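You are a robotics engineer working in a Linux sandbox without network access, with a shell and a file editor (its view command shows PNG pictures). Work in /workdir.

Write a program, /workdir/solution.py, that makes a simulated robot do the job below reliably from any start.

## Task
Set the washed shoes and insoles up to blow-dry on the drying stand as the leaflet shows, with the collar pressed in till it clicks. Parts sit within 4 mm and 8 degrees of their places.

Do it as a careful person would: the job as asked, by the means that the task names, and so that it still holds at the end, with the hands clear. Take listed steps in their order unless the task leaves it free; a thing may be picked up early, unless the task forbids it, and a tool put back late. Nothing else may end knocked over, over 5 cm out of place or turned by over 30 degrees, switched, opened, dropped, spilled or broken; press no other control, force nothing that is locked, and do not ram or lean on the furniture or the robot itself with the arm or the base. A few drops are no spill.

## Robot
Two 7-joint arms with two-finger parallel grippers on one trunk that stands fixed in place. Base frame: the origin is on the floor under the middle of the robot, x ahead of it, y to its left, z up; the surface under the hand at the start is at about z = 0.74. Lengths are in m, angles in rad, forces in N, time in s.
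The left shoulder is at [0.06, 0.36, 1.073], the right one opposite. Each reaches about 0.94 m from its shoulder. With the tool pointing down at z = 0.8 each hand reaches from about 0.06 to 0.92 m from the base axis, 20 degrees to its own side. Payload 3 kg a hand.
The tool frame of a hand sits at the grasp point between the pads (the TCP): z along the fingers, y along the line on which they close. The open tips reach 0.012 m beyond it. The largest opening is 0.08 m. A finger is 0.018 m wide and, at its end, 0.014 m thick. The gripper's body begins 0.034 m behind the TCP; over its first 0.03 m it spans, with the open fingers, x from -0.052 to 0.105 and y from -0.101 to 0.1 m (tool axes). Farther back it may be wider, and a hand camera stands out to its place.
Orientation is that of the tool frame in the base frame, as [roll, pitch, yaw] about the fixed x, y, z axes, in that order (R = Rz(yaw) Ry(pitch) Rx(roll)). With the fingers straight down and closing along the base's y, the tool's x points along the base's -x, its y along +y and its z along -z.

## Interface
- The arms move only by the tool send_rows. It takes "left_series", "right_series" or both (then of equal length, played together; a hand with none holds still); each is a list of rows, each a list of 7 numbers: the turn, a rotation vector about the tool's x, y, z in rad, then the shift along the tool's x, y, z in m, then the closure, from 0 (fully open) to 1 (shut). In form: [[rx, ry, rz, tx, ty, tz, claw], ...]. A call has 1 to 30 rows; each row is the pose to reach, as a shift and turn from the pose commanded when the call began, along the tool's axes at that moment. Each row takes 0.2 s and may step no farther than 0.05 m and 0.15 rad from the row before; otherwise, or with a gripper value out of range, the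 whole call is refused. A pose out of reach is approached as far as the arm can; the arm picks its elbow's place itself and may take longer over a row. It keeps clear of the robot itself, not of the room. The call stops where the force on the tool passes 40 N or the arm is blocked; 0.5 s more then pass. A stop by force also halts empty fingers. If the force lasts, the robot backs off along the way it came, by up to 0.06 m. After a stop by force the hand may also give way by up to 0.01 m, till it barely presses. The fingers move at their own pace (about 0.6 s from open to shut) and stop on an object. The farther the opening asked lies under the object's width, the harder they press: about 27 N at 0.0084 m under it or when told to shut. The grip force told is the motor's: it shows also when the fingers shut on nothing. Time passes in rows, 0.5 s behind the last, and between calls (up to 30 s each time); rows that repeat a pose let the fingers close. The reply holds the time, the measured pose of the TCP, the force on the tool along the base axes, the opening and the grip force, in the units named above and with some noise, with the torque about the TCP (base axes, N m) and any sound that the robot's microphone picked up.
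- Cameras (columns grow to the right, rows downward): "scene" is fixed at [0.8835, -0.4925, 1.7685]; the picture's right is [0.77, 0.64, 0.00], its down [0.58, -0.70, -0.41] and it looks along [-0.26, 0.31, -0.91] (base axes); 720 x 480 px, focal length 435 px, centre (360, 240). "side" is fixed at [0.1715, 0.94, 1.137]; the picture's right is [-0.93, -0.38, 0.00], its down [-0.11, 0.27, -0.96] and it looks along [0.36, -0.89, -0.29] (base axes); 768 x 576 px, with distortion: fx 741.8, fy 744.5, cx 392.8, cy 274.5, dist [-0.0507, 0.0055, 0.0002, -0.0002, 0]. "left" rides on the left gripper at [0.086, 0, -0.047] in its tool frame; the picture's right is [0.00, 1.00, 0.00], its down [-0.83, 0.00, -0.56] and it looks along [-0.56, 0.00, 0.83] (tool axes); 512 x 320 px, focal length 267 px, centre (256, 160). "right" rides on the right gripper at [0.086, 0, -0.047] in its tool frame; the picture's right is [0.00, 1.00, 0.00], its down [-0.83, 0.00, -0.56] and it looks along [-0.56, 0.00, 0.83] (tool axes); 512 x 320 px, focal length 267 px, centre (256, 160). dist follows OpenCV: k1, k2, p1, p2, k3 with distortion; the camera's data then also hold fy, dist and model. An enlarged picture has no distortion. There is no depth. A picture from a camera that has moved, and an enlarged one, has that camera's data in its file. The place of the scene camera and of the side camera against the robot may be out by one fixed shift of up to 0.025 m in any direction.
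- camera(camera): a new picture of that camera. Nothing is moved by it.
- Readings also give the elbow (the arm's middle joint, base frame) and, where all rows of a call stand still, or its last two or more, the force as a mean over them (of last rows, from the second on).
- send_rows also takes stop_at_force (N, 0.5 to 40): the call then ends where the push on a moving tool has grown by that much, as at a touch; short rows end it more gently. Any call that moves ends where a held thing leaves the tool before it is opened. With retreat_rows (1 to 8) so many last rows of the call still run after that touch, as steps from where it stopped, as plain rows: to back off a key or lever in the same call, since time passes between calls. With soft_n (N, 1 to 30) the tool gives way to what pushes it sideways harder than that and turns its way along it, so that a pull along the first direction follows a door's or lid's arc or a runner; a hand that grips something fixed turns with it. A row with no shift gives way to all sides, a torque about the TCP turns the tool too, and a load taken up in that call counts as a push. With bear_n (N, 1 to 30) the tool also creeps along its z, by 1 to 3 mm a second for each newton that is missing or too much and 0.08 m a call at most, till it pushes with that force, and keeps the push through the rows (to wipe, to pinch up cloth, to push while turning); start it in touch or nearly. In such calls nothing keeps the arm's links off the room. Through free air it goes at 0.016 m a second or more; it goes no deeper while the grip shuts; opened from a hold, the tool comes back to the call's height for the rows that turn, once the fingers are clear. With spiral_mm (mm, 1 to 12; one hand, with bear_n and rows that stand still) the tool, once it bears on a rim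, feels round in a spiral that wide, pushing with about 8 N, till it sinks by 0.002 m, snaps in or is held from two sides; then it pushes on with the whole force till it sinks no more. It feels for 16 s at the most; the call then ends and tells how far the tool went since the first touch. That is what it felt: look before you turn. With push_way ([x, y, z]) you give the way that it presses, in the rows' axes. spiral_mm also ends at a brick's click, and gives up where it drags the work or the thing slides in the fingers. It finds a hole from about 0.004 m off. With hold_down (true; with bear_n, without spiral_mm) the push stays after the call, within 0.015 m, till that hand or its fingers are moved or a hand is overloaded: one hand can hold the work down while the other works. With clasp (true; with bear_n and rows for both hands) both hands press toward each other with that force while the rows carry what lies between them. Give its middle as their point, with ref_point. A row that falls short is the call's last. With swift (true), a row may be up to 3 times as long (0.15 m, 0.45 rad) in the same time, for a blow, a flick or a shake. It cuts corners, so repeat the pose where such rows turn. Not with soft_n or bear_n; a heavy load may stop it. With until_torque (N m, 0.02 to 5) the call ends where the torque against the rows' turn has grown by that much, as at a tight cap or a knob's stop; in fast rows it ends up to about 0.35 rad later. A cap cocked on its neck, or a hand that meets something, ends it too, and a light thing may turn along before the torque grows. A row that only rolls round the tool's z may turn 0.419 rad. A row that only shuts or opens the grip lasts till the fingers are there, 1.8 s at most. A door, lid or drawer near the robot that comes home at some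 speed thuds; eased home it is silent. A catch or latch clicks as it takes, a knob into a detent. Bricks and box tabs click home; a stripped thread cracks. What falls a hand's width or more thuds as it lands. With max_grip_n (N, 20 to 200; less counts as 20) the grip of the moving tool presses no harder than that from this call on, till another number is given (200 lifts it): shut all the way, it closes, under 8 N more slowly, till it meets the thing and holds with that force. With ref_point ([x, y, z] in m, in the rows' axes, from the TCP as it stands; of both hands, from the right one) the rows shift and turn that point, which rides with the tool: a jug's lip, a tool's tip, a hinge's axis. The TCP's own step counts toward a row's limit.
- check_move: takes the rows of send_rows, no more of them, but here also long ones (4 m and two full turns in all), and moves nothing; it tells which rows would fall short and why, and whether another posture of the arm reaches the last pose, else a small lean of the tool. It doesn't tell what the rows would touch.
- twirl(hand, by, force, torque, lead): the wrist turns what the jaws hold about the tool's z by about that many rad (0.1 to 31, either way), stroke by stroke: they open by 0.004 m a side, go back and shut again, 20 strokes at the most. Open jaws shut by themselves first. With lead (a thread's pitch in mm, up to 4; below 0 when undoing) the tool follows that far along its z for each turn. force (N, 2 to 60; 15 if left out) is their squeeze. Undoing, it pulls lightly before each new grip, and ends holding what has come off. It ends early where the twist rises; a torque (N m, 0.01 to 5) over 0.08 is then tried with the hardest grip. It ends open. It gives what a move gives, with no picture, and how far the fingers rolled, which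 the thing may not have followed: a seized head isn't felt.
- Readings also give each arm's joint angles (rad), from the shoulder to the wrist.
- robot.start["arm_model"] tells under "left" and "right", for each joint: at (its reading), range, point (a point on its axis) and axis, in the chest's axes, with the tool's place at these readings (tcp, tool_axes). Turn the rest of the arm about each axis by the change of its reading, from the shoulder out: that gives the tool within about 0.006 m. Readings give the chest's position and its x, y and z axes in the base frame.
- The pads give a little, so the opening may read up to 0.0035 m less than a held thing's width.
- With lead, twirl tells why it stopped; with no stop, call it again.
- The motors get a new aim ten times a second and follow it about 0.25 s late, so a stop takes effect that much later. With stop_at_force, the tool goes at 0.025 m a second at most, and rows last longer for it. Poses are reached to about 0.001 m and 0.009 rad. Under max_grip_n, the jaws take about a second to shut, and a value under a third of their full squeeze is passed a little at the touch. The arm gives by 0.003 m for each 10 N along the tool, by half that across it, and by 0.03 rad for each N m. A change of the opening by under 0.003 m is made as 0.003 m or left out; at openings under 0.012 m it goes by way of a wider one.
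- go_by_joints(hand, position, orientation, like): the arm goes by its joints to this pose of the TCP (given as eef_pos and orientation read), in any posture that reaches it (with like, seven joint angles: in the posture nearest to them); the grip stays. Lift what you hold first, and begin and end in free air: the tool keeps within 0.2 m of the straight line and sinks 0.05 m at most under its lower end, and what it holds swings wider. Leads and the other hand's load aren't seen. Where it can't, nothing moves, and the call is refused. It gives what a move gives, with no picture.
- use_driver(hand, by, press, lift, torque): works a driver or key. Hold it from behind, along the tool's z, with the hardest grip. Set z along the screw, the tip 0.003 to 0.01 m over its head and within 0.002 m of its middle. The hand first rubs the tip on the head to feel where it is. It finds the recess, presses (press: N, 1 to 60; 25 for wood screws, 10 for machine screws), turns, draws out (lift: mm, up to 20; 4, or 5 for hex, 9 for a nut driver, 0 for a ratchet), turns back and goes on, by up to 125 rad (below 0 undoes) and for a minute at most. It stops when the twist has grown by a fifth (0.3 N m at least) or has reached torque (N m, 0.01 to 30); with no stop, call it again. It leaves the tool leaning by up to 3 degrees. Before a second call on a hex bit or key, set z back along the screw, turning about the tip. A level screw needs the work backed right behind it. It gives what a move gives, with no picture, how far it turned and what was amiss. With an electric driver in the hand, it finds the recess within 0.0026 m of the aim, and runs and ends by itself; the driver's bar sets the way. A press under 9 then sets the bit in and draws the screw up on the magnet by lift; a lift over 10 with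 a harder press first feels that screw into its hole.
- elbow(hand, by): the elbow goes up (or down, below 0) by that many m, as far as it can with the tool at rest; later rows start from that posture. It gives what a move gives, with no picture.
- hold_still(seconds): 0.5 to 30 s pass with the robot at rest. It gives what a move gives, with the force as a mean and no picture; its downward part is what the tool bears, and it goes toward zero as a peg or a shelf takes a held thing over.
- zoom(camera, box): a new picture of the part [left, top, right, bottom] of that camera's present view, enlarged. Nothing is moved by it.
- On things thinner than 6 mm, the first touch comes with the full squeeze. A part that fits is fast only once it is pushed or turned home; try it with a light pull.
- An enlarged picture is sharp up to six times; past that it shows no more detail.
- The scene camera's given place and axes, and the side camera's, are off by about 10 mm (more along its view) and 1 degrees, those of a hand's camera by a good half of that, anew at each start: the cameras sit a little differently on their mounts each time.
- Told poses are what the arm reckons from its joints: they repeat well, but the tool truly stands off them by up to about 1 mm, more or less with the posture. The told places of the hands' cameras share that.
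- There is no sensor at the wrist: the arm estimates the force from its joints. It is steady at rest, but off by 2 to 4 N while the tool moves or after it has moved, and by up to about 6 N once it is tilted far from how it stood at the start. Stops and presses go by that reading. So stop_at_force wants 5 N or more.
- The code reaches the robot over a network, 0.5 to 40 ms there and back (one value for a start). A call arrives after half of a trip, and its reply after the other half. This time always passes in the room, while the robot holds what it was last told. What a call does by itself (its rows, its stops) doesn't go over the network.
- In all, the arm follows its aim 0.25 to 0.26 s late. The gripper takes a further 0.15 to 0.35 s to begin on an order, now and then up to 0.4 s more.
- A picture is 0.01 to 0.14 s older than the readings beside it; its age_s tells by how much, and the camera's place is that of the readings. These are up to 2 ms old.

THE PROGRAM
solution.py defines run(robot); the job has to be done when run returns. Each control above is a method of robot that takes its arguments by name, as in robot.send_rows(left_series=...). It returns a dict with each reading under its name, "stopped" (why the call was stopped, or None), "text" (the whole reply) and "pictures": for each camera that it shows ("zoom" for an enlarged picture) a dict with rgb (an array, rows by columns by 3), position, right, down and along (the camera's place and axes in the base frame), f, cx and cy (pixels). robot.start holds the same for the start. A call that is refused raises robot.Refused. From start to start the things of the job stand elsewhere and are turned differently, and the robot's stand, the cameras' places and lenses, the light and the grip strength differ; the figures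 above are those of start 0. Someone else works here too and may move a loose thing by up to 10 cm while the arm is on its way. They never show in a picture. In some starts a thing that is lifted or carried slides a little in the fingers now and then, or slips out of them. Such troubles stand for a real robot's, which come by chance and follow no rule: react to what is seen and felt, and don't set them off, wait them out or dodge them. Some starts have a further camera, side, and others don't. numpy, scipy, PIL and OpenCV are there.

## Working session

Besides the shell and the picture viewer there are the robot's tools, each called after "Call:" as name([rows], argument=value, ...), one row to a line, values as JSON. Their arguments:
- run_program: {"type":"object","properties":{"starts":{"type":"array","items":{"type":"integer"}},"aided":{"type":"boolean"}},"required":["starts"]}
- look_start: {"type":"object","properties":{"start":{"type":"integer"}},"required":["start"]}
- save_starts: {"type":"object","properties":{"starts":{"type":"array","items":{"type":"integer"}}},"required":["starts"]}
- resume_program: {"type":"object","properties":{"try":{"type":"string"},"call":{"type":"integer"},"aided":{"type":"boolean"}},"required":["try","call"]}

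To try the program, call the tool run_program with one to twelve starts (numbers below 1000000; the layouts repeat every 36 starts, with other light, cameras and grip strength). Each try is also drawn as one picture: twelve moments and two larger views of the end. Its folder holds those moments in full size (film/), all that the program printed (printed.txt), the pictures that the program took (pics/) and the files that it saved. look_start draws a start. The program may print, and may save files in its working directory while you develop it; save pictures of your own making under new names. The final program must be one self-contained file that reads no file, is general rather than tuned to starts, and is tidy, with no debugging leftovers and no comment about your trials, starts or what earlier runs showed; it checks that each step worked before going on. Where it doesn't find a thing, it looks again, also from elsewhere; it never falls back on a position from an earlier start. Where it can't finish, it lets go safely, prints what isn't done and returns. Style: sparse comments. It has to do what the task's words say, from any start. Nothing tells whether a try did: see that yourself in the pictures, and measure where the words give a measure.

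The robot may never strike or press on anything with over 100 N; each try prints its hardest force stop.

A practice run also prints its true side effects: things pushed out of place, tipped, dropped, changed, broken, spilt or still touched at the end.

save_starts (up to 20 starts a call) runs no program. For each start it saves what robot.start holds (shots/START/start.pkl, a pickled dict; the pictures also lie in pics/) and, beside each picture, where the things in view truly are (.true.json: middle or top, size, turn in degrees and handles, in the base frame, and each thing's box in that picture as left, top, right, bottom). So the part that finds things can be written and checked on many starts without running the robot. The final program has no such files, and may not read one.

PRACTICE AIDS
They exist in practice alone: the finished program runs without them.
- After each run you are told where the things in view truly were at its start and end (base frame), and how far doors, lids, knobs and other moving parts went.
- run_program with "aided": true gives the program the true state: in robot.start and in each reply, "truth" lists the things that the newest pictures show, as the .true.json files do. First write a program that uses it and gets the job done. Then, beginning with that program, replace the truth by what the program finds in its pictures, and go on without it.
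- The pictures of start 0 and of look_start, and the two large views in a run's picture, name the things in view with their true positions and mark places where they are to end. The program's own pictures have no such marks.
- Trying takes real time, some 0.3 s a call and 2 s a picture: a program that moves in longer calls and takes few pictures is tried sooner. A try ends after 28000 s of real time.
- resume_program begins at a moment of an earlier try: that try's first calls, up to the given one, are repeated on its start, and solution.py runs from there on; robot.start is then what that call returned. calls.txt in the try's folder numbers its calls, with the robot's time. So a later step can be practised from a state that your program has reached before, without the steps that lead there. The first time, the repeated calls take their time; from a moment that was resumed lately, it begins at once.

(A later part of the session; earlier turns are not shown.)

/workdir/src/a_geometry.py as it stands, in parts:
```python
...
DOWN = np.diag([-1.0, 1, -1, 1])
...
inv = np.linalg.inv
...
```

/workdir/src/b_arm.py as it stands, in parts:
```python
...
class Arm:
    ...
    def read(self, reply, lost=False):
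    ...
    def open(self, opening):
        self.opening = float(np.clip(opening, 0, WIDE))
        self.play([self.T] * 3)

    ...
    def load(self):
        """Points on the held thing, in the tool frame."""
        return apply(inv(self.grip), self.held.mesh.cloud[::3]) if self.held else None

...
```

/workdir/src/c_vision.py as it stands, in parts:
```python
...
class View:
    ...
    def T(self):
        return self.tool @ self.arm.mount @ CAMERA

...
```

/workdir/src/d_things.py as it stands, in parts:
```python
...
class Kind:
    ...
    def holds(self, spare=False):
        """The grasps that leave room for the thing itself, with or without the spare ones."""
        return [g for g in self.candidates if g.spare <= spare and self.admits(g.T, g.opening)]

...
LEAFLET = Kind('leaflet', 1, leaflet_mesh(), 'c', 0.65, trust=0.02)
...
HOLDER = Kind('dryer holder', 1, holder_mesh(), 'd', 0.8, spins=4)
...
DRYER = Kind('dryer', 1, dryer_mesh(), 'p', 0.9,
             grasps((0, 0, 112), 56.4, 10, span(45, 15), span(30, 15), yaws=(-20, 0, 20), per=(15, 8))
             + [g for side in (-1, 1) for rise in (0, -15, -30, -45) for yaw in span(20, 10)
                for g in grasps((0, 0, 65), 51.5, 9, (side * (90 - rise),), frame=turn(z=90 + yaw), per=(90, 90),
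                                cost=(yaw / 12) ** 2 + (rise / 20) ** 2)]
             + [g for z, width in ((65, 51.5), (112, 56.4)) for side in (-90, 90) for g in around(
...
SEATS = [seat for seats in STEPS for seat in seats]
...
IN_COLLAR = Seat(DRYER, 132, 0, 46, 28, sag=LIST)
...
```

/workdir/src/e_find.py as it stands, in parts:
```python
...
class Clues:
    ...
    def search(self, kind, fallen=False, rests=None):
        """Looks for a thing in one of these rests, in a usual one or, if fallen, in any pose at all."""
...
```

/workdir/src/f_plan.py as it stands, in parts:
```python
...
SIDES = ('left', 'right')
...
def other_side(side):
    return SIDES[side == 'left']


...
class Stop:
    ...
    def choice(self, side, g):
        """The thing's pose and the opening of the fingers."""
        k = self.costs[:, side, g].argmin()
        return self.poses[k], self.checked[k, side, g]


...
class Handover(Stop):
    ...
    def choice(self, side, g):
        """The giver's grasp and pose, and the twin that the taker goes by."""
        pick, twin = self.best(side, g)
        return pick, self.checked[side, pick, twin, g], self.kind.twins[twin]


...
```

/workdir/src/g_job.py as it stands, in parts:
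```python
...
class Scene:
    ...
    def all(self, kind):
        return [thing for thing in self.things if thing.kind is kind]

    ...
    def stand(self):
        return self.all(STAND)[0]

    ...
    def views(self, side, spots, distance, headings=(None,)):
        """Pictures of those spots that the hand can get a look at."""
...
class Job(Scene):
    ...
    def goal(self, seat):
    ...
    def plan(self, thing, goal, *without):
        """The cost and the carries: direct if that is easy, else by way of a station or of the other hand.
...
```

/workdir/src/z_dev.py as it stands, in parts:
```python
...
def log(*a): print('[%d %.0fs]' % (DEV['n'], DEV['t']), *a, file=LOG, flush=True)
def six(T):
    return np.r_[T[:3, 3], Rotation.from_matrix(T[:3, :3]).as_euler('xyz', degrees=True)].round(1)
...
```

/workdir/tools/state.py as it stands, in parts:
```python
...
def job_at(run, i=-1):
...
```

View /workdir/tmp/h1.png

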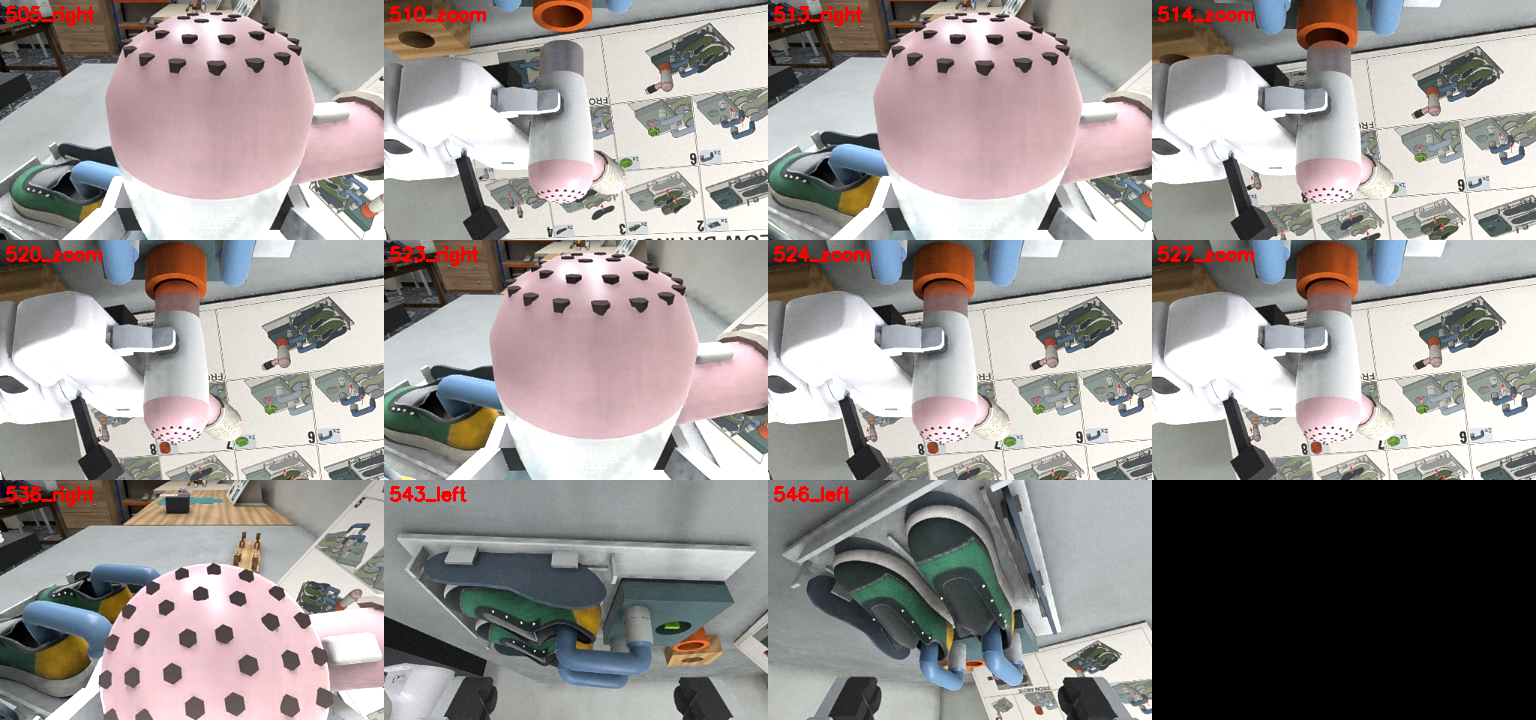

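```bash
cd /workdir && cat > tmp/q1.py <<'E'
import glob,re
for f in sorted(glob.glob('runs/0[5-8]*/log.txt')):
    L=open(f).read().split('\n')
    cur=None
    for i,l in enumerate(L):
        if 'TAKE' in l or 'HAND' in l: cur=l
        if ' PUT ' in l and cur and 'dryer' in cur:
            m=re.search(r'PUT \[([^\]]*)\]',l); v=list(map(float,m.group(1).split()))
            g=re.search(r'grasp \[([^\]]*)\]',cur)
            if g and abs(v[3])<20 and abs(v[4])<20:
                gg=list(map(float,g.group(1).split()))
                if abs(v[2]-46)>1 or gg[2]<100:
                    tail=[x for x in L[i+1:i+60]]
                    out=[]
                    for x in tail:
                        if 'TAKE' in x or 'plan ' in x: break
                        if re.search('put: left|MISHAP|pop|thud|placed',x): out.append(x.split('] ',1)[1][:50])
                    print(f[5:17],'z',v[2],'grasp',gg,out)
E
python3 tmp/q1.py | cut -c1-230
```

```text
050_start42/ z 46.0 grasp [0.0, 0.0, 65.0, 100.0, 90.0, 0.0] ['put: left 3.0', 'placed [ 0.4 -0.3  0.5 -1.4  0.3 45.3] [34.  45.3]']
050_start50/ z 46.0 grasp [0.0, 0.0, 65.0, 100.0, 90.0, 0.0] ['put: left -1.6', 'placed [-0.3 -0.5  0.5 -1.3  1.2 42.3] [32.4 42.4]']
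050_start58/ z 46.0 grasp [0.0, 0.0, 65.0, -100.0, 90.0, 0.0] ['MISHAP the dryer slipped out of the fingers']
050_start58/ z 46.0 grasp [0.0, 0.0, 65.0, -100.0, 90.0, 0.0] ['put: left -0.1', 'placed [  0.9  -0.6  -0.2   1.8  -0.4 -75.4] [53.3']
050_start85/ z 46.0 grasp [-1.1, 6.7, 63.2, -180.0, -75.0, 99.0] ['MISHAP the dryer does not go down into its place']
050_start85/ z 46.0 grasp [-1.1, 6.7, 63.2, -180.0, -75.0, 99.0] ['put: left -0.3', 'placed [-1.1  0.3  0.8  0.3  0.3 -0.2] [0.9 0.5] t']
051_start108 z 46.0 grasp [-2.1, 6.4, 63.2, -180.0, -75.0, 108.0] ['put: left -0.5', 'placed [-0.2 -0.4 -0.  -0.   0.   0.3] [0.3 0.3] t']
052_start109 z 46.0 grasp [0.0, 0.0, 65.0, -90.0, 90.0, 0.0] ['put: left -0.7', 'placed [  1.    0.5   0.7   1.4   1.6 -74.8] [53.2']
052_start112 z 46.0 grasp [0.0, 0.0, 65.0, -100.0, 90.0, 0.0] ['put: left 0.3', 'placed [   0.4    0.7    0.2    1.4    2.1 -105.3]']
052_start113 z 46.0 grasp [0.0, 0.0, 65.0, -100.0, 90.0, 0.0] ['put: left 0.4', 'placed [  0.2  -0.4   0.    2.3   1.5 -89.7] [63.4']
052_start114 z 46.0 grasp [0.0, 0.0, 65.0, 100.0, 90.0, 0.0] ['put: left 2.2', 'placed [ 0.8 -1.   0.2 -1.5  0.2 45.5] [33.5 45.5]']
052_start115 z 46.0 grasp [0.0, 0.0, 65.0, -100.0, 90.0, 0.0] ['put: left 0.6', 'placed [  0.2  -0.2   0.5   1.6   1.5 -89.9] [62.7']
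052_start117 z 46.0 grasp [0.0, 0.0, 65.0, -100.0, 90.0, 0.0] ['put: left 1.2', 'placed [  0.3  -0.6  -0.4   2.3   0.4 -74. ] [54. ']
052_start118 z 46.0 grasp [-1.1, 6.7, 63.2, -180.0, -75.0, 99.0] ['put: left -0.9', 'placed [-0.1 -0.  -0.  -0.   0.   0.3] [0.3 0.3] t']
052_start120 z 46.0 grasp [0.0, 0.0, 65.0, -90.0, 90.0, 0.0] ['put: left -1.3', 'placed [  0.9   0.3   0.1   2.    1.7 -90.6] [62.8']
052_start122 z 46.0 grasp [0.0, 0.0, 65.0, 100.0, 90.0, 0.0] ['put: left -0.5', 'placed [ 0.8 -0.1 -0.3 -1.5 -0.9 45.8] [34.  45.8]']
057_start121 z 46.0 grasp [-1.1, 6.7, 63.2, -180.0, -75.0, 99.0] ['put: left 0.7', 'placed [-1.   0.4  1.5  0.4  1.1  0.3] [0.7 1.2] t']
057_start123 z 46.0 grasp [-1.1, 6.7, 63.2, -180.0, -75.0, 99.0] ['put: left 1.7', 'placed [-1.1 -0.2 -0.   0.   0.  -0.1] [1.2 0.1] t']
057_start124 z 46.0 grasp [0.0, 0.0, 65.0, -100.0, 90.0, 0.0] ['put: left 0.5', 'placed [   0.1    0.5    0.2    0.7    3.6 -165.4]']
057_start125 z 46.0 grasp [0.0, 0.0, 65.0, -100.0, 90.0, 0.0] ['put: left -0.1', 'placed [  1.2  -0.   -0.1   1.8  -0.9 -60.3] [43.4']
057_start126 z 46.0 grasp [0.0, 0.0, 65.0, 100.0, 90.0, 0.0] ['put: left -0.1', 'placed [  0.7  -0.8   0.7  -1.    3.  134.4] [ 81.']
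057_start127 z 62.0 grasp [0.0, 0.0, 65.0, 100.0, 90.0, 0.0] ['put: left 0.2', 'placed [-1.  -0.5 -0.1 -1.   0.3 23.3] [18.2 23.3]']
057_start129 z 46.0 grasp [0.0, 0.0, 65.0, -100.0, 90.0, 0.0] ['put: left -1.0', 'placed [  0.3  -0.5   0.    1.7  -0.2 -75.5] [53.7']
057_start130 z 46.0 grasp [0.0, 0.0, 65.0, -100.0, 90.0, 0.0] ['put: left -0.8', 'placed [ -0.6  -0.3   0.3   1.5   1.  -75.2] [54.7']
057_start131 z 46.0 grasp [0.0, 0.0, 65.0, -90.0, 90.0, 0.0] ['put: left -1.1', 'placed [  0.7   0.1  -0.2   1.6  -0.3 -61.1] [44.3']
057_start144 z 46.0 grasp [-1.1, 6.7, 63.2, -180.0, -75.0, 99.0] ['put: left 1.4', 'placed [-1.   0.4 -0.   0.   0.  -0.6] [1.  0.6] t']
062_start145 z 46.0 grasp [0.0, 0.0, 65.0, -90.0, 90.0, 0.0] ['put: left -0.3', 'placed [  0.2  -0.3   0.    2.    0.2 -75.1] [54. ']
062_start145 z 46.0 grasp [0.0, 0.0, 65.0, 90.0, 90.0, 0.0] ['put: left -0.5', 'placed [ 1.4 -0.9  0.2 -0.7 -1.6 29.8] [21.  29.8]']
062_start146 z 46.0 grasp [0.0, 0.0, 65.0, 100.0, 90.0, 0.0] ['put: left 0.1', 'placed [  0.2  -0.1  -0.1  -1.9   1.3 104.8] [ 69.']
062_start148 z 46.0 grasp [0.0, 0.0, 65.0, -100.0, 90.0, 0.0] ['put: left 0.1', 'placed [   0.4    0.7   -0.3    1.8    1.8 -104.8]']
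062_start148 z 46.0 grasp [0.0, 0.0, 65.0, 100.0, 90.0, 0.0] ['put: left -0.1', 'placed [-0.8  0.6  0.3 -1.4  1.8 90.5] [64.1 90.6]']
062_start149 z 46.0 grasp [0.0, 0.0, 65.0, -100.0, 90.0, 0.0] ['put: left 0.2', 'placed [  1.8  -0.1   1.    2.5   1.3 -89.8] [62.2']
062_start149 z 46.0 grasp [0.0, 0.0, 65.0, 100.0, 90.0, 0.0] ['put: left 0.9', 'placed [  1.5   0.8   0.4  -2.1   0.6 104.7] [ 68.']
062_start150 z 46.0 grasp [0.0, 0.0, 65.0, 100.0, 90.0, 0.0] ['MISHAP the dryer slipped out of the fingers']
062_start150 z 46.0 grasp [0.0, 0.0, 65.0, 90.0, 90.0, 0.0] ['put: left 1.6', 'placed [ 0.  -0.2  0.  -1.  -1.  29.5] [22.4 29.6]']
062_start150 z 46.0 grasp [0.0, 0.0, 65.0, -90.0, 90.0, 0.0] ['put: left 0.7', 'placed [  0.7   0.1   1.1   1.9   2.1 -90. ] [62.9']
062_start150 z 46.0 grasp [0.0, 0.0, 65.0, 100.0, 90.0, 0.0] ['put: left 0.8', 'placed [ 0.2  0.2  0.5 -1.2 -0.3 45.7] [34.3 45.7]']
062_start151 z 46.0 grasp [0.0, 0.0, 65.0, -100.0, 90.0, 0.0] ['MISHAP the dryer slipped out of the fingers']
062_start151 z 46.0 grasp [0.0, 0.0, 65.0, -100.0, 90.0, 0.0] ['put: left -1.3', 'placed [  0.7   0.7   0.8   0.9   2.  -91.2] [62.2']
062_start151 z 46.0 grasp [0.0, 0.0, 65.0, 80.0, 90.0, 0.0] ['put: left 0.7', 'placed [ 1.  -0.3  0.9 -2.   2.  90. ] [62.7 90. ]']
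062_start153 z 46.0 grasp [0.0, 0.0, 65.0, -100.0, 90.0, 0.0] ['put: left -0.1', 'placed [  0.7  -0.7  -0.1   1.8   0.2 -75.2] [53.9']
062_start153 z 46.0 grasp [0.0, 0.0, 65.0, 90.0, 90.0, 0.0] ['put: left -0.7', 'placed [  1.9  -0.9   0.5  -1.8   3.3 119.7] [ 76.']
064_start33/ z 46.0 grasp [0.0, 0.0, 65.0, -100.0, 90.0, 0.0] ['put: left 2.1', 'placed [ -0.5   1.3  -0.3   1.6   1.2 -58.9] [43.4']
066_start30/ z 46.0 grasp [0.0, 0.0, 65.0, -100.0, 90.0, 0.0] ['put: left -0.4', 'placed [  1.4  -0.3   0.8   2.    1.4 -75. ] [54.1']
066_start66/ z 46.0 grasp [0.0, 0.0, 65.0, 100.0, 90.0, 0.0] ['put: left -0.6', 'placed [ -1.1  -0.3  -0.4  -1.9   2.5 104.9] [ 71.']
068_start213 z 46.0 grasp [0.0, 0.0, 65.0, -100.0, 90.0, 0.0] ['put: left 0.9', 'placed [  0.4   0.2  -0.4   1.7  -0.7 -59.6] [43.3']
068_start223 z 46.0 grasp [0.0, 0.0, 65.0, -100.0, 90.0, 0.0] ['put: left -0.6', 'placed [ -0.3   0.1   0.5   1.6   1.1 -90.2] [62.6']
068_start225 z 46.0 grasp [0.0, 0.0, 65.0, -100.0, 90.0, 0.0] ['put: left -0.6', 'placed [  0.9  -0.7  -0.2   1.9  -0.4 -75.4] [53.5']
073_start210 z 46.0 grasp [0.0, 0.0, 65.0, -100.0, 90.0, 0.0] ['put: left -0.8', 'placed [  0.5  -0.7  -0.2   1.7  -0.3 -74.9] [53.4']
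073_start223 z 46.0 grasp [0.0, 0.0, 65.0, -100.0, 90.0, 0.0] ['put: left -0.8', 'placed [  0.2   0.2   0.4   1.5   1.7 -90.6] [62.9']
073_start225 z 46.0 grasp [-5.9, 0.0, 14.0, -180.0, -80.0, 180.0] ['put: left 0.5', 'MISHAP the dryer is not where it was']
073_start226 z 46.0 grasp [-1.1, 6.7, 63.2, -180.0, -75.0, 99.0] ['put: left -0.6', 'placed [-1.3 -0.5 -0.  -0.   0.   0.4] [1.4 0.4] ']
073_start228 z 46.0 grasp [0.0, 0.0, 65.0, -90.0, 90.0, 0.0] ['put: left -1.0', 'placed [  0.3  -0.1   0.3   2.    0.1 -90.9] [62.3']
073_start229 z 46.0 grasp [-1.1, 6.7, 63.2, -180.0, -75.0, 99.0] ['put: left 1.1', 'placed [-0.1  0.1 -0.  -0.   0.   0.2] [0.3 0.2] ']
073_start230 z 46.0 grasp [0.0, 0.0, 65.0, 100.0, 90.0, 0.0] ['put: left -1.0', 'placed [ 0.5 -0.5 -0.1 -1.5 -0.9 45.3] [33.3 45.3]']
073_start231 z 46.0 grasp [-2.1, 6.4, 63.2, -180.0, -75.0, 108.0] ['put: left -0.7', 'placed [-0.2 -0.3 -0.   0.   0.  -0.3] [0.6 0.3] ']
073_start232 z 46.0 grasp [0.0, 0.0, 65.0, -100.0, 90.0, 0.0] ['MISHAP the dryer slipped out of the fingers']
073_start232 z 46.0 grasp [0.0, 0.0, 65.0, -100.0, 90.0, 0.0] ['put: left 0.1', 'placed [   0.9   -0.1    0.7    0.8    3.8 -164. ]']
073_start232 z 46.0 grasp [0.0, 0.0, 65.0, -80.0, 90.0, 0.0] ['MISHAP the right arm did not get there: out of rea']
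073_start232 z 46.0 grasp [0.0, 0.0, 65.0, -80.0, 90.0, 0.0] ['MISHAP the right arm did not get there: out of rea']
073_start232 z 62.0 grasp [0.0, 0.0, 65.0, -80.0, 90.0, 0.0] ['MISHAP the right arm did not get there: out of rea']
073_start232 z 46.0 grasp [0.0, 0.0, 65.0, -80.0, 90.0, 0.0] ['MISHAP the right arm did not get there: out of rea']
073_start233 z 46.0 grasp [0.0, 0.0, 65.0, -90.0, 90.0, 0.0] ['put: left -0.9', 'placed [ -0.2  -0.6  -0.1   1.6  -0.7 -60.4] [44.7']
073_start234 z 46.0 grasp [0.0, 0.0, 65.0, 100.0, 90.0, 0.0] ['put: left 0.0', 'placed [  0.2   0.6  -0.6  -1.8   1.8 135. ] [ 81.']
078_start235 z 62.0 grasp [0.0, 0.0, 65.0, 100.0, 90.0, 0.0] ['put: left 0.5', 'placed [-0.1 -0.9  0.1 -1.3  0.3 29.1] [22.2 29.1]']
078_start237 z 46.0 grasp [0.0, 0.0, 65.0, -100.0, 90.0, 0.0] ['put: left -0.2', 'placed [  0.1  -0.6   0.4   2.1   1.4 -75.4] [55.3']
078_start238 z 46.0 grasp [0.0, 0.0, 65.0, -100.0, 90.0, 0.0] ['put: left 0.4', 'placed [ -0.3  -0.9   0.2   1.8   0.8 -75.4] [55.2']
078_start240 z 46.0 grasp [0.0, 0.0, 65.0, -100.0, 90.0, 0.0] ['MISHAP the dryer slipped out of the fingers']
078_start240 z 46.0 grasp [0.0, 0.0, 65.0, -90.0, 90.0, 0.0] ['put: left -2.9', 'placed [  0.3   0.8   0.    1.6   2.  -90.1] [62.5']
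078_start241 z 46.0 grasp [0.0, 0.0, 65.0, -100.0, 90.0, 0.0] ['put: left 0.4', 'placed [ -0.4   0.4  -0.2   2.1   1.8 -90.6] [63.8']
078_start242 z 46.0 grasp [-3.2, 6.2, 65.0, -63.0, -90.0, 0.0] ['put: left -0.8', 'placed [ 0.2 -0.5  0.  -0.   0.   0.1] [0.4 0.1] ']
078_start243 z 46.0 grasp [0.0, 0.0, 65.0, -100.0, 90.0, 0.0] ['put: left 0.0', 'placed [  0.4  -1.   -0.6   2.   -0.5 -74.8] [53.7']
078_start245 z 46.0 grasp [-2.1, 6.4, 63.2, -180.0, -75.0, 108.0] ['put: left -0.8', 'placed [ 0.9 -0.   0.  -0.   0.   0.3] [0.9 0.3] ']
078_start246 z 46.0 grasp [0.0, 0.0, 65.0, -100.0, 90.0, 0.0] ['put: left -1.0', 'placed [ -0.   -0.7  -0.8   1.5   1.  -76.1] [55.2']
079_start239 z 46.0 grasp [0.0, 0.0, 65.0, -90.0, 90.0, 0.0] ['put: left -2.4', 'placed [  0.3  -0.3   0.5   1.9   0.7 -62.1] [46.4']
079_start247 z 46.0 grasp [0.0, 0.0, 65.0, -100.0, 90.0, 0.0] ['put: left 0.4', 'placed [  1.1  -0.2  -0.    1.9  -0.2 -75.1] [53. ']
079_start248 z 46.0 grasp [0.0, 0.0, 65.0, -80.0, 90.0, 0.0] ['put: left -1.5', 'placed [  0.2   0.4   0.9   1.4   1.  -59.1] [43.6']
079_start249 z 46.0 grasp [0.0, 0.0, 65.0, -100.0, 90.0, 0.0] ['put: left 0.8', 'placed [  0.5  -0.6   0.    1.8  -0.9 -59.1] [43.6']
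079_start251 z 46.0 grasp [0.0, 0.0, 65.0, -90.0, 90.0, 0.0] ['put: left 0.7', 'placed [  0.7  -0.8  -0.    2.2  -0.2 -75.2] [54. ']
079_start252 z 46.0 grasp [-3.2, 6.2, 65.0, -63.0, -90.0, 0.0] ['put: left -0.9', 'placed [-0.2 -0.3 -0.  -0.   0.   0.3] [0.3 0.3] ']
079_start253 z 46.0 grasp [0.0, 0.0, 65.0, -90.0, 90.0, 0.0] ['put: left 0.0', 'placed [  0.1  -0.8  -0.4   1.9   0.2 -75.4] [54.6']
079_start256 z 46.0 grasp [0.0, 0.0, 65.0, -100.0, 90.0, 0.0] ['put: left 0.8', 'placed [   1.     0.1    0.1    2.4    2.4 -103.7]']
079_start257 z 46.0 grasp [0.0, 0.0, 65.0, -100.0, 90.0, 0.0] ['put: left -0.2', 'placed [ -0.1   0.1  -0.5   2.1   1.6 -90.4] [63.5']
082_start258 z 46.0 grasp [0.0, 0.0, 65.0, 100.0, 90.0, 0.0] ['put: left 1.1', 'placed [ 0.4  0.4  0.  -1.4 -1.1 45.8] [34.4 45.8]']
082_start259 z 46.0 grasp [0.0, 0.0, 65.0, -100.0, 90.0, 0.0] ['put: left 0.6', 'placed [  0.6   0.1   0.1   2.1   1.7 -88.7] [62.2']
082_start261 z 46.0 grasp [0.0, 0.0, 65.0, -100.0, 90.0, 0.0] ['MISHAP the dryer slipped out of the fingers']
082_start261 z 46.0 grasp [0.0, 0.0, 65.0, -100.0, 90.0, 0.0] ['put: left -1.1', 'placed [  0.2  -0.9  -0.6   1.9  -0.5 -75.4] [54. ']
082_start262 z 46.0 grasp [-1.1, 6.7, 63.2, -180.0, -75.0, 99.0] ['put: left 0.5', 'placed [ 0.1 -1.1  0.1  0.1  0.  -0.1] [1.3 0.1] ']
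082_start263 z 46.0 grasp [0.0, 0.0, 65.0, 90.0, 90.0, 0.0] ['put: left -0.1', 'placed [ 0.   0.2  0.2 -1.  -1.  30.4] [23.4 30.4]']
082_start264 z 46.0 grasp [0.0, 0.0, 65.0, -90.0, 90.0, 0.0] ['put: left -1.5', 'placed [ -0.4  -0.1   0.7   2.    2.  -90.7] [64.3']
082_start265 z 46.0 grasp [-1.1, 6.7, 63.2, -180.0, -75.0, 99.0] ['MISHAP the dryer does not go down into its place']
082_start265 z 46.0 grasp [-1.1, 6.7, 63.2, -180.0, -75.0, 99.0] ['put: left 1.5', 'placed [-1.1  1.1  1.   0.7  0.5  0.4] [1.  0.9] ']
082_start266 z 46.0 grasp [0.0, 0.0, 65.0, 100.0, 90.0, 0.0] ['put: left -2.0', 'placed [ 0.4 -1.6  0.3 -1.6  1.5 45. ] [33.4 45. ]']
082_start267 z 46.0 grasp [-2.1, 6.4, 63.2, -180.0, -75.0, 108.0] ['put: left 1.7', 'placed [-0.4 -0.2 -0.  -0.   0.   0.1] [0.4 0.1] ']
082_start268 z 46.0 grasp [0.0, 0.0, 65.0, -100.0, 90.0, 0.0] ['put: left -0.2', 'placed [  -0.3    0.3   -1.1    0.9    3.8 -165.1]']
082_start269 z 46.0 grasp [0.0, 0.0, 65.0, -100.0, 90.0, 0.0] ['put: left -0.7', 'placed [  0.3  -0.7  -1.    1.9  -0.7 -60.5] [44.9']
083_start270 z 46.0 grasp [0.0, 0.0, 65.0, 100.0, 90.0, 0.0] ['put: left -0.5', 'placed [  0.4  -0.5   0.1  -1.4   3.3 135.3] [ 82.']
083_start271 z 62.0 grasp [0.0, 0.0, 65.0, 100.0, 90.0, 0.0] ['put: left -1.3', "  rows {} F [-2.   1.9 -4.3] gap 0.0633 STOP  ['he", 'MISHAP the stand is not where it was', "  rows {} F [-2.   1.4 -0.2] gap 0.0633 STOP  ['he", " 
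083_start273 z 46.0 grasp [0.0, 0.0, 65.0, -90.0, 90.0, 0.0] ['put: left -0.1', 'placed [  0.   -0.5  -0.3   1.6  -0.5 -59.4] [43.9']
083_start274 z 46.0 grasp [0.0, 0.0, 65.0, -90.0, 90.0, 0.0] ['put: left -0.6', 'placed [  0.5  -0.6  -0.1   1.7  -0.9 -60.6] [44.3']
083_start275 z 46.0 grasp [0.0, 0.0, 65.0, -90.0, 90.0, 0.0] ['put: left -0.9', 'placed [ -0.    0.   -0.4   2.1   1.1 -60.4] [45.7']
083_start276 z 46.0 grasp [0.0, 0.0, 65.0, -90.0, 90.0, 0.0] ['put: left 0.2', 'placed [  0.5   0.2   0.1   2.    1.9 -91.7] [63.8']
083_start277 z 46.0 grasp [0.0, 0.0, 65.0, -100.0, 90.0, 0.0] ['put: left -2.3', 'placed [  1.    0.3  -0.    1.8   1.4 -90.6] [62.2']
083_start278 z 46.0 grasp [-3.2, 6.2, 65.0, -63.0, -90.0, 0.0] ['put: left -0.6', 'placed [-0.2 -0.3 -0.  -0.1  0.   1.7] [1.  1.7] ']
083_start279 z 46.0 grasp [0.0, 0.0, 65.0, -100.0, 90.0, 0.0] ['put: left 1.1', 'placed [ -0.2  -0.    0.5   1.9   1.6 -75.5] [55.2']
083_start281 z 46.0 grasp [-2.1, 6.4, 63.2, -180.0, -75.0, 108.0] ['put: left -0.2', 'placed [ 1.   0.1  0.   0.   0.  -0.3] [1.  0.3] ']
```

```bash
cd /workdir && cat tools/state.py tmp/t8.py tools/ed.py build.sh; cat src/z_dev.py
```

```text
from tools.off import *
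def job_at(run, i=-1):
    D=pickle.load(open(f'/workdir/runs/{run}/views.pkl','rb')); d=D[i]
    job=Job.__new__(Job); job.things=[Thing(BYNAME[n],T.copy()) for n,T,h in d['things']]
    job.table=Table()
    arms,V=load(run,lambda d:d['i']<4,None)
    locate_fingers(arms['left'],V); arms['left'].white=white_of(V); job.table.measure(V)
    job.arms=arms; job.tries=dict.fromkeys(SEATS,0); job.sounds=["snap"]; job.done=set(); job.setbacks=[]
    for a in arms.values(): a.T=PARK[a.side]; a.opening=a.gap=80
    return job
from tools.state import *
import time
S.log=lambda *a:None
D=pickle.load(open('/workdir/runs/079_start255/views.pkl','rb'))
for n in (606,1192,1382,2000):
    i=max(k for k,d in enumerate(D) if d['n']<=n); job=job_at('079_start255',i); job.failures=0; job.built_in={}; job.sounds=[]
    for a in job.arms.values(): a.partner=job.arms[other_side(a.side)]
    sp=min(job.all(SPOUT),key=lambda t:length(t.middle-job.stand.middle)); goal=job.goal(STEPS[3][0])
    print(n,six(sp.T),sp.middle.round(), 'local', six(inv(job.stand.T)@sp.T), 'missing',[k.name for k in job.missing()])
    seated=[t for t in (job.sitter(s,NEAR) for s in SEATS) if t]
    for name,room in (('all',job.room(sp)),('bare',job.room(sp,*seated)),('nostand',job.room(sp,job.stand,*seated))):
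        res=[]
        for g in SPOUT.holds(True):
            T=sp.T@g.T
            if T[2,2]>-0.3: continue
            for side in SIDES:
                if np.isfinite(strain(side,T)): res.append((room.gap(side,T,g.width+7),side,six(g.T@DOWN),round(float(strain(side,T)),1),round(T[2,2],2)))
        res.sort(key=first,reverse=True); print('  ',name,len(res))
        for r in res[:3]: print('       ',r)
def edit(p,*pairs):
    p='/workdir/src/'+p; s=open(p).read()
    for a,b in pairs:
        assert a in s,(p,a[:70]); s=s.replace(a,b)
    open(p,'w').write(s)
def cut(p,a,b,new):
    p='/workdir/src/'+p; s=open(p).read(); i=s.index(a); j=s.index(b,i) if b else len(s)
    open(p,'w').write(s[:i]+new+s[j:])
#!/bin/bash
cd /workdir
if [ "$1" = final ]; then cat src/[a-y]_*.py | grep -vE "^ +log\(" > solution.py; else cat src/[a-z]_*.py > solution.py; [ -n "$1" ] && echo "FUMBLE += '$1'.split(',')" >> solution.py; fi
python3 -c "import solution"


# ---------------------------------------------------------------- development only
import pickle, time, traceback, warnings; warnings.filterwarnings('ignore')
np.set_printoptions(suppress=True, precision=2, linewidth=200)
NAMES = {'drying stand': STAND, 'leaflet': LEAFLET, 'wooden insole holder': RACK, 'wooden dryer holder': HOLDER,
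         'washed green shoe': SHOE, 'washed insole': INSOLE, 'pipe joiner': JOINER, 'air spout': SPOUT,
         'scent cartridge': CARTRIDGE, 'dryer collar': COLLAR, 'travel hair dryer': DRYER}
FUMBLE = []
DEV = dict(n=0, t=0, truth={}, views=[])
LOG = open('log.txt', 'w') if __name__ != 'solution' else None
def log(*a): print('[%d %.0fs]' % (DEV['n'], DEV['t']), *a, file=LOG, flush=True)
def six(T):
    return np.r_[T[:3, 3], Rotation.from_matrix(T[:3, :3]).as_euler('xyz', degrees=True)].round(1)
def truth_of(thing):
    c = [(np.array(t['centre']) * 1000 - TABLE, t) for t in DEV.get('now') or [] if NAMES.get(t['name']) is thing.kind]
    if not c: return ''
    p, t = min(c, key=lambda c: length(c[0] - thing.middle))
    return 'truth-est %s tilt %s/%.0f' % (((p - thing.middle) @ thing.T[:3, :3]).round(1), t['tilt'], np.degrees(np.arccos(min(1, thing.T[2, 2]))))
class Spy:
    def __init__(s, robot):
        s.robot, s.start, s.Refused = robot, robot.start, robot.Refused
        s.note(robot.start)
    def note(s, r):
        DEV['t'] = r.get('time', DEV['t'])
        if r.get('truth') and r.get('pictures'):
            job = DEV.get('job')
            for t in r['truth']:
                c = np.array(t['centre']) * 1000 - TABLE
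                mine = [length(th.middle - c) for th in job.all(NAMES.get(t['name']))] if job else []
                key = (t['name'], tuple(c.round(-1)))
                if mine and min(mine) > 8 and key not in DEV['truth']:
                    DEV['truth'][key] = 1; log('TRUTH off', t['name'], round(min(mine), 1), c, t['yaw'], t['tilt'])
            DEV['now'] = r['truth']; DEV.setdefault('alltruth', []).extend(r['truth'])
    def __getattr__(s, name):
        def call(**kw):
            DEV['n'] += 1
            try: r = getattr(s.robot, name)(**kw)
            except s.Refused as e: log('REFUSED', name, str(e)[:200]); raise
            s.note(r)
            opts = {k: v for k, v in kw.items() if 'series' not in k}
            if name == 'send_rows':
                side = 'left' if 'left_series' in kw else 'right'
                snd = [l for l in r['text'].split('\n') if 'sound' in l.lower() or 'heard' in l.lower()]
                if 'spiral_mm' in kw: log('  SPIRAL', [l for l in r['text'].split('\n') if not l.startswith(('left', 'right', 'time', 'chest', 'truth'))][:4])
                if r['stopped'] or 'bear_n' in kw or snd:
                    log('  rows', {k: v for k, v in opts.items() if k != 'push_way'}, 'F', np.array(r[side + '_contact_force']), 'gap', r[side + '_finger_gap'], 'STOP', (r['stopped'] or '').replace('the force on the tool changed by as much as was asked; the commanded pose now lies on the row', 'FORCE#').split('#')[0][:250], snd)
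                if not r['stopped'] and 'short' in r['text']: log('  SHORT', [l[:300] for l in r['text'].split('\n') if 'short' in l])
                if False:
                    DEV['shown'] = 1; log({k: v for k, v in r.items() if k not in ('truth', 'pictures', 'arm_model') and 'left' not in k and 'right' not in k and k != 'text'}); log(r['text'][:300])
            if name == 'elbow': log('  elbow', kw['hand'], r['stopped'], DEV.get('q' + kw['hand']), '->', np.array(r[kw['hand'] + '_joint angles']), r['text'][:100].split('\n')[0])
            if name == 'go_by_joints':
                log('  unwind', kw['hand'], r['stopped'], DEV.get('q' + kw['hand']), '->', np.array(r[kw['hand'] + '_joint angles']), 'off %.1f' % length(1e3 * (np.array(r[kw['hand'] + '_eef_pos']) - kw['position'])))
            for sd in SIDES:
                if sd + '_joint angles' in r:
                    DEV['q' + sd] = q = np.array(r[sd + '_joint angles']); DEV['drift'] = max(DEV.get('drift', 0), abs(q[2]))
            return r
        return call
_fit = fit
def fit(thing, views, others, reaches, spread, frame=None):
    before = thing.T.copy()
    q = _fit(thing, views, others, reaches, spread, frame)
    if reaches is not NARROWING: return q
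    quiet = frame is not None and (spread[0] == 9 or any(a.held is thing and a.seen is not None for a in DEV['job'].arms.values()))
    if quiet and q < DEV.get(('q', DEV['n']), 0): return q
    DEV['q', DEV['n']] = q
    if frame is None:
        key = ('f', DEV['n'], id(thing))
        if q < DEV.get(key, -1) + 0.05: return q
        DEV[key] = q
    if frame is None: log(' fit', thing.kind.name, len(views), 'q %.2f' % q, six(thing.T), 'moved %.1f %.1f' % apart(before, thing.T))
    elif not quiet: log(' grip', thing.kind.name, 'q %.2f' % q, 'delta', six(inv(frame) @ thing.T @ inv(before) @ frame))
    if len(views) == 1:
        v = views[0]; im = cv2.convertScaleAbs(v.rgb[..., ::-1], alpha=1.2)
        for u in v.project(v.outline(thing, others)[0])[0]: cv2.circle(im, tuple(int(x) for x in (u - 0.5) * 16), 8, (0, 0, 255), -1, cv2.LINE_AA, 4)
        cv2.imwrite('fit_%03d_%s.jpg' % (DEV['n'], thing.kind.name[:6].strip()), im)
    return q
_cal = calibrate
def calibrate(arms, things, views, reaches):
    t0 = time.process_time(); before = [t.T.copy() for t in things]
    _cal(arms, things, views, reaches)
    log('mounts', {a.side: np.r_[a.mount[:3, 3], np.degrees(untwist(a.mount)[3:])] for a in arms}, 'cpu %.1f' % (time.process_time() - t0))
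    for t, b in zip(things, before):
      if max(apart(b, t.T)) > 2.5: log('   ', t.kind.name, six(t.T), 'moved %.1f %.1f' % apart(b, t.T))
_pic = Arm.picture
def picture(s, *a):
    v = _pic(s, *a); job = DEV['job']
    DEV['views'].append(dict(n=DEV['n'], side=s.side, T=s.T, gap=s.gap, mount=s.mount, white=s.white, f=v.f, cx=v.centre[0], cy=v.centre[1],
                             png=cv2.imencode('.png', v.rgb)[1].tobytes(), truth=DEV.get('now'),
                             things=[(t.kind.name, t.T.copy(), t is s.held) for t in job.things]))
    return v
Arm.picture = picture
_init = Job.__init__
def init(s, robot):
    _init(s, robot); DEV['job'] = s
Job.__init__ = init
_open = Arm.open
def open_(s, o):
    _open(s, o); log('  open', s.side, round(o, 1), '-> gap', round(s.gap, 1), 'F', s.force, 'q', s.joints)
Arm.open = open_
_take = Job.take
def take(s, arm, thing, where, grasp, opening):
    log('TAKE', arm.side, thing.kind.name, 'grasp', six(grasp.T @ DOWN), 'opening', opening, 'tool', six(where @ grasp.T @ DOWN))
    if thing.kind.name + '~' in FUMBLE and not any(s.sitter(seat, NEAR) is thing for seat in SEATS):
        for a in np.random.default_rng(int(1e3 * abs(thing.T[0, 3]))).permutation([45, -45]).tolist() + [35, -35]:
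            g = Grasp(grasp.T @ turn(y=a), grasp.width, 9, 0)
            if thing.kind.admits(g.T, opening) and s.room(thing).toll(arm.side, where @ g.T, opening, grasp.width) < 20:
                done = _take(s, arm, thing, where, g, opening)
                if done:
                    FUMBLE.remove(thing.kind.name + '~'); log('TWISTED', a)
                    s.lift(arm); arm.line(shift(z=40) @ arm.T)
                    arm.grasp = grasp; arm.grip = arm.seen = grasp.T @ turn(y=-np.sign(a) * (57 - abs(a))); thing.T = arm.T @ inv(arm.grip)
                return done
    return _take(s, arm, thing, where, grasp, opening)
Job.take = take
_put = Job.put
def put(s, arm, stop, where, opening):
    log('PUT', six(where), 'tool', six(where @ arm.grip @ DOWN), 'F', arm.force)
    th = arm.held
    if th.kind.name in FUMBLE and stop.seat in SEATS:
        FUMBLE.remove(th.kind.name); rng = np.random.default_rng(int(1e3 * abs(th.T[0, 3])))
        s.lift(arm); room = s.room(th)
        for k in range(300):
            spot = np.r_[th.middle[:2] + rng.uniform() * (s.stand.middle - th.middle)[:2] + rng.normal(size=2) * (30 + k / 2), 0]
            R = twist(np.r_[0, 0, 0, unit(np.r_[rng.normal(size=2), 0]) * np.radians(rng.uniform(35, 70))]) @ pose(th.T[:3, :3], 0)
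            R[:3, 3] = spot - R[:3, :3] @ th.mesh.centre; R[2, 3] += 45 - th.mesh.lowest(R)
            if s.table.holds(spot, 110) and spot[0] < 830 and room.to_things([spot + 15 * UP], 200) > th.mesh.radius + 10 and room.toll(arm.side, R @ arm.grip, 80, 80) < 3 and strain(arm.side, R @ arm.grip) < 3: break
        s.go(arm, R @ arm.grip); arm.held = None; arm.open(80); arm.line(arm.T @ shift(z=-60))
        raise Slip('FUMBLED ' + th.kind.name, th)
    if th.kind.name + '+' in FUMBLE and stop.seat in SEATS:
        FUMBLE.remove(th.kind.name + '+'); a = np.random.default_rng(int(1e3 * abs(th.T[0, 3]))).uniform(0, 6.28)
        where = shift(2.8 * np.cos(a), 2.8 * np.sin(a)) @ where; log('SKEW', (inv(stop.base.T) @ where)[:2, 3] - stop.seat.local[:2, 3])
    _put(s, arm, stop, where, opening)
Job.put = put
_release = Placing.release
def release(s, opening):
    _release(s, opening)
    if s.seat:
        H = s.frame @ s.seat.local @ s.seat.sag
        log('placed', six(inv(H) @ s.thing.T), np.round(s.thing.kind.misfit(s.thing.T, H), 1), truth_of(s.thing))
Placing.release = release
_finish = Job.finish
def finish(s):
    _finish(s)
    for seat in SEATS if s.all(STAND) else ():
        t = s.sitter(seat, (30, 40)); log('END', seat.kind.name, t and np.round(seat.kind.misfit(t.T, s.stand.T @ seat.local @ seat.sag), 1))
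Job.finish = finish
_run = run
def run(robot):
    t0 = time.time()
    try: _run(Spy(robot))
    except Exception: log(traceback.format_exc()); print(traceback.format_exc()[-120:])
    if 'truth' in robot.start:
        T = {}
        for t in robot.camera(camera='scene')['truth'] + DEV.get('now', []): T.setdefault((t['name'], tuple(t['centre'])), t)
        T = list(T.values()); st = [t for t in T if NAMES[t['name']] is STAND]; out = []
        if st:
            c0 = np.array(st[0]['centre']) * 1000 - TABLE - (0, 0, 21); yaw = st[0]['yaw']
            for mine in DEV['job'].all(STAND):
                c0 = c0 + np.clip(mine.T[:3, 3] - c0, -0.3, 0.3); yaw += np.clip((heading_of(mine.T) - yaw + 180) % 360 - 180, -0.5, 0.5)
            B = shift(*c0) @ turn(z=yaw)
            for seat in SEATS:
                H = B @ seat.local; want = apply(H, seat.kind.mesh.centre)
                c = [(length(np.array(t['centre']) * 1000 - TABLE - want), k) for k, t in enumerate(T) if NAMES[t['name']] is seat.kind]
                if c:
                    d, k = min(c); t = T[k]; n = 180 if seat.kind is CARTRIDGE else 360
                    dy = 0 if seat.kind.round else (t['yaw'] - st[0]['yaw'] + n / 2) % n - n / 2
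                    out.append('%s %.1f/%d/%d' % (seat.kind.name[:3], d, dy, t['tilt']))
                    log('TRUE', seat.kind.name, ((np.array(t['centre']) * 1000 - TABLE - want) @ B[:3, :3]).round(1), dy, t['tilt'])
                else: out.append(seat.kind.name[:3] + ' ?')
        print(' '.join(out)); log('TRUE', ' '.join(out))
    pickle.dump(DEV['views'], open('views.pkl', 'wb'))
    print('real %.0f robot %.0f calls %d q3 %.2f' % (time.time() - t0, DEV['t'], DEV['n'], DEV['drift']))
```

```bash
cd /workdir && cat > tmp/t9.py <<'E'
from tools.state import *
import time
S.log=lambda *a:None
run='083_start271'
D=pickle.load(open(f'/workdir/runs/{run}/views.pkl','rb'))
i=max(k for k,d in enumerate(D) if d['n']<=445); job=job_at(run,i); job.failures=0; job.built_in={}
for a in job.arms.values(): a.partner=job.arms[other_side(a.side)]
dr=job.all(DRYER)[0]; print('stand',six(job.stand.T),'dryer',six(dr.T),'holder',six(job.all(HOLDER)[0].T), 'leaflet', six(job.all(LEAFLET)[0].T), job.table.__dict__)
def show(tag):
    t=time.time(); cost,carries=job.plan(dr,job.goal(SEATS[-1])); print(tag,round(cost,1),'%.1fs'%(time.time()-t))
    for a,b,side,g in carries:
        print('   ',type(a).__name__,SIDES[side],six(b.holds[g].T@DOWN),'->',six(inv(job.stand.T)@b.choice(side,g)[0]),b.choice(side,g)[1],b.seat and b.seat.local[2,3])
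show('now')
old=Job.stations
def st(s,thing,room):
    out=old(s,thing,room)
    for x in out:
        if x.seat is IN_COLLAR: x.poses,x.extra=x.poses[:1],x.extra[:1]
    return out
Job.stations=st; show('no short in collar')
def st2(s,thing,room):
    out=old(s,thing,room)
    for x in out:
        if x.seat: x.poses,x.extra=x.poses[:1],x.extra[:1]
    return out
Job.stations=st2; show('no short')
E
./py tmp/t9.py; grep -h " PUT " runs/0[5-8]*/log.txt | awk -F'[][]' '{split($4,a," "); print a[3]}' | sort | uniq -c | sort -k1,1nr | head -30
```

```text
stand [647.4 -52.8  -0.   -0.    0.  -17.5] dryer [ 766.7 -313.    20.3  -84.7    6.3  121.8] holder [ 838.1 -289.9    0.    -0.     0.    89.9] leaflet [1019.2  -87.8   -0.     0.    -0.   -89. ] {'front': np.float64(315.0), 'back': np.float64(1145.0), 'right': np.float64(-670.0), 'left': np.float64(610.0)}
now 32.2 2.5s
    Stop right [  0.   0.  65. 100.  90.   0.] -> [132.  -0.  62.   0.   0.  30.] 69.5 46.0
    Stop right [  0.   0. 112.   0.   0.  20.] -> [132.  -0.  46.   0.   0.   0.] 76.4 46.0
no short in collar 33.8 1.2s
    Stop right [  0.   0.  65. 100.  90.   0.] -> [132.  -0.  46.   0.   0.  30.] 69.5 46.0
    Stop right [  0.   0. 112.   0.   0.  20.] -> [132.  -0.  46.   0.   0.   0.] 76.4 46.0
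no short 33.8 1.0s
    Stop right [  0.   0.  65. 100.  90.   0.] -> [132.  -0.  46.   0.   0.  30.] 69.5 46.0
    Stop right [  0.   0. 112.   0.   0.  20.] -> [132.  -0.  46.   0.   0.   0.] 76.4 46.0
    444 12.
    422 18.
    361 56.
    211 46.
    185 12.1
    125 34.
     45 0.
     26 18.8
     22 19.5
     11 22.2
      6 24.3
      4 20.
      4 62.
      2 10.
      1 14.5
      1 14.6
      1 22.5
      1 27.9
```

```bash
cd /workdir && grep -nE "spout|END|plan |MISHAP|LEFT ON" runs/083_start272/log.txt | grep -v "find\|ends\|across\|grip" | cut -c1-170 | tail -70
```

```text
49:[85 132s] plan shoe 12.1 1 Stop
68:[120 175s] plan shoe 14.3 1 Stop
85:[146 202s] plan insole 23.2 1 Stop
107:[189 268s] plan insole 15.7 1 Stop
132:[244 333s] plan insole 18.8 1 Stop
153:[285 384s] plan joiner 12.0 1 Stop
173:[317 424s] plan joiner 12.0 1 Stop
192:[348 459s] plan spout 12.1 1 Stop
193:[348 459s] TAKE right spout grasp [  17.    0.   47.    0.    0. -180.] opening 40 tool [ 526.7 -299.9   47.    -0.    -0.    78.7]
194:[351 464s]  fit spout 1 q 0.83 [ 530.4 -282.9   -0.     0.     0.  -101.4] moved 0.5 0.1
195:[353 465s]  fit spout 1 q 0.80 [ 530.1 -282.7    0.     0.     0.  -101.4] moved 0.3 0.0
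208:[383 500s]  fit spout 1 q 0.88 [705.8  45.4  53.4   0.   -4.  -88.2] moved 0.7 1.2
210:[383 500s] plan spout 13.4 1 Stop
213:[390 512s] TAKE left spout grasp [17.  0. 47. 10.  0.  0.] opening 40 tool [ 589.6 -201.3   47.    10.     0.   -99.5]
215:[395 521s]  fit spout 1 q 0.82 [ 592.7 -184.     0.     0.     0.   -99.5] moved 0.6 0.0
216:[397 522s]  fit spout 1 q 0.83 [ 592.6 -183.9    0.     0.     0.   -99.4] moved 0.1 0.1
243:[440 595s] MISHAP the spout does not go down into its place
250:[453 615s]  fit spout 3 q 0.86 [707.8  45.9  53.8  -0.3  -4.2 -91.8] moved 2.5 3.6
253:[453 615s] plan spout inf 0 []
254:[453 615s] plan spout 18.6 1 InHand
272:[493 677s]  fit spout 2 q 0.87 [617.5  40.6  53.9  -0.3  -4.8 -87.7] moved 0.6 1.0
283:[513 706s]  fit spout 3 q 0.76 [617.5  40.3  53.7  -0.6  -5.  -88.1] moved 0.9 0.7
284:[513 706s]  fit spout 3 q 0.79 [708.7  44.8  53.8   0.6  -5.2 -91.7] moved 1.1 1.4
285:[513 706s] plan cartridge 24.4 1 Stop
301:[549 757s] plan collar 12.1 1 Stop
308:[562 775s] MISHAP the collar is not where it was
329:[613 839s]  fit spout 3 q 0.82 [616.9  40.8  53.4  -0.7  -4.7 -87.6] moved 0.8 0.6
330:[613 839s]  fit spout 3 q 0.84 [708.6  45.5  53.1   0.4  -4.9 -92.1] moved 0.9 0.7
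332:[613 839s] plan collar 12.2 1 Stop
353:[656 894s] plan dryer 12.0 1 Stop
390:[703 955s]  fit spout 3 q 0.83 [615.8  40.3  52.9  -3.   -4.8 -87.7] moved 1.5 2.2
391:[703 955s]  fit spout 3 q 0.87 [707.4  45.5  53.   -1.1  -4.7 -91.9] moved 1.6 1.4
399:[713 973s]  fit spout 3 q 0.87 [617.3  40.3  53.6  -0.9  -4.8 -88.5] moved 2.0 2.3
400:[713 973s]  fit spout 3 q 0.84 [707.6  45.7  53.4  -0.6  -4.4 -91.8] moved 0.6 0.4
402:[719 987s] END shoe [0.6 0.2]
403:[719 987s] END shoe [0.5 0.5]
404:[719 987s] END insole [0.9 4.7]
405:[719 987s] END insole [0.6 4.1]
406:[719 987s] END joiner [0. 0.]
407:[719 987s] END joiner [0. 0.]
408:[719 987s] END spout [1.1 1.9]
409:[719 987s] END spout [3.5 4.9]
410:[719 987s] END cartridge [0.2 0.9]
411:[719 987s] END collar [0.4 0. ]
412:[719 987s] END dryer [0.5 0.1]
```

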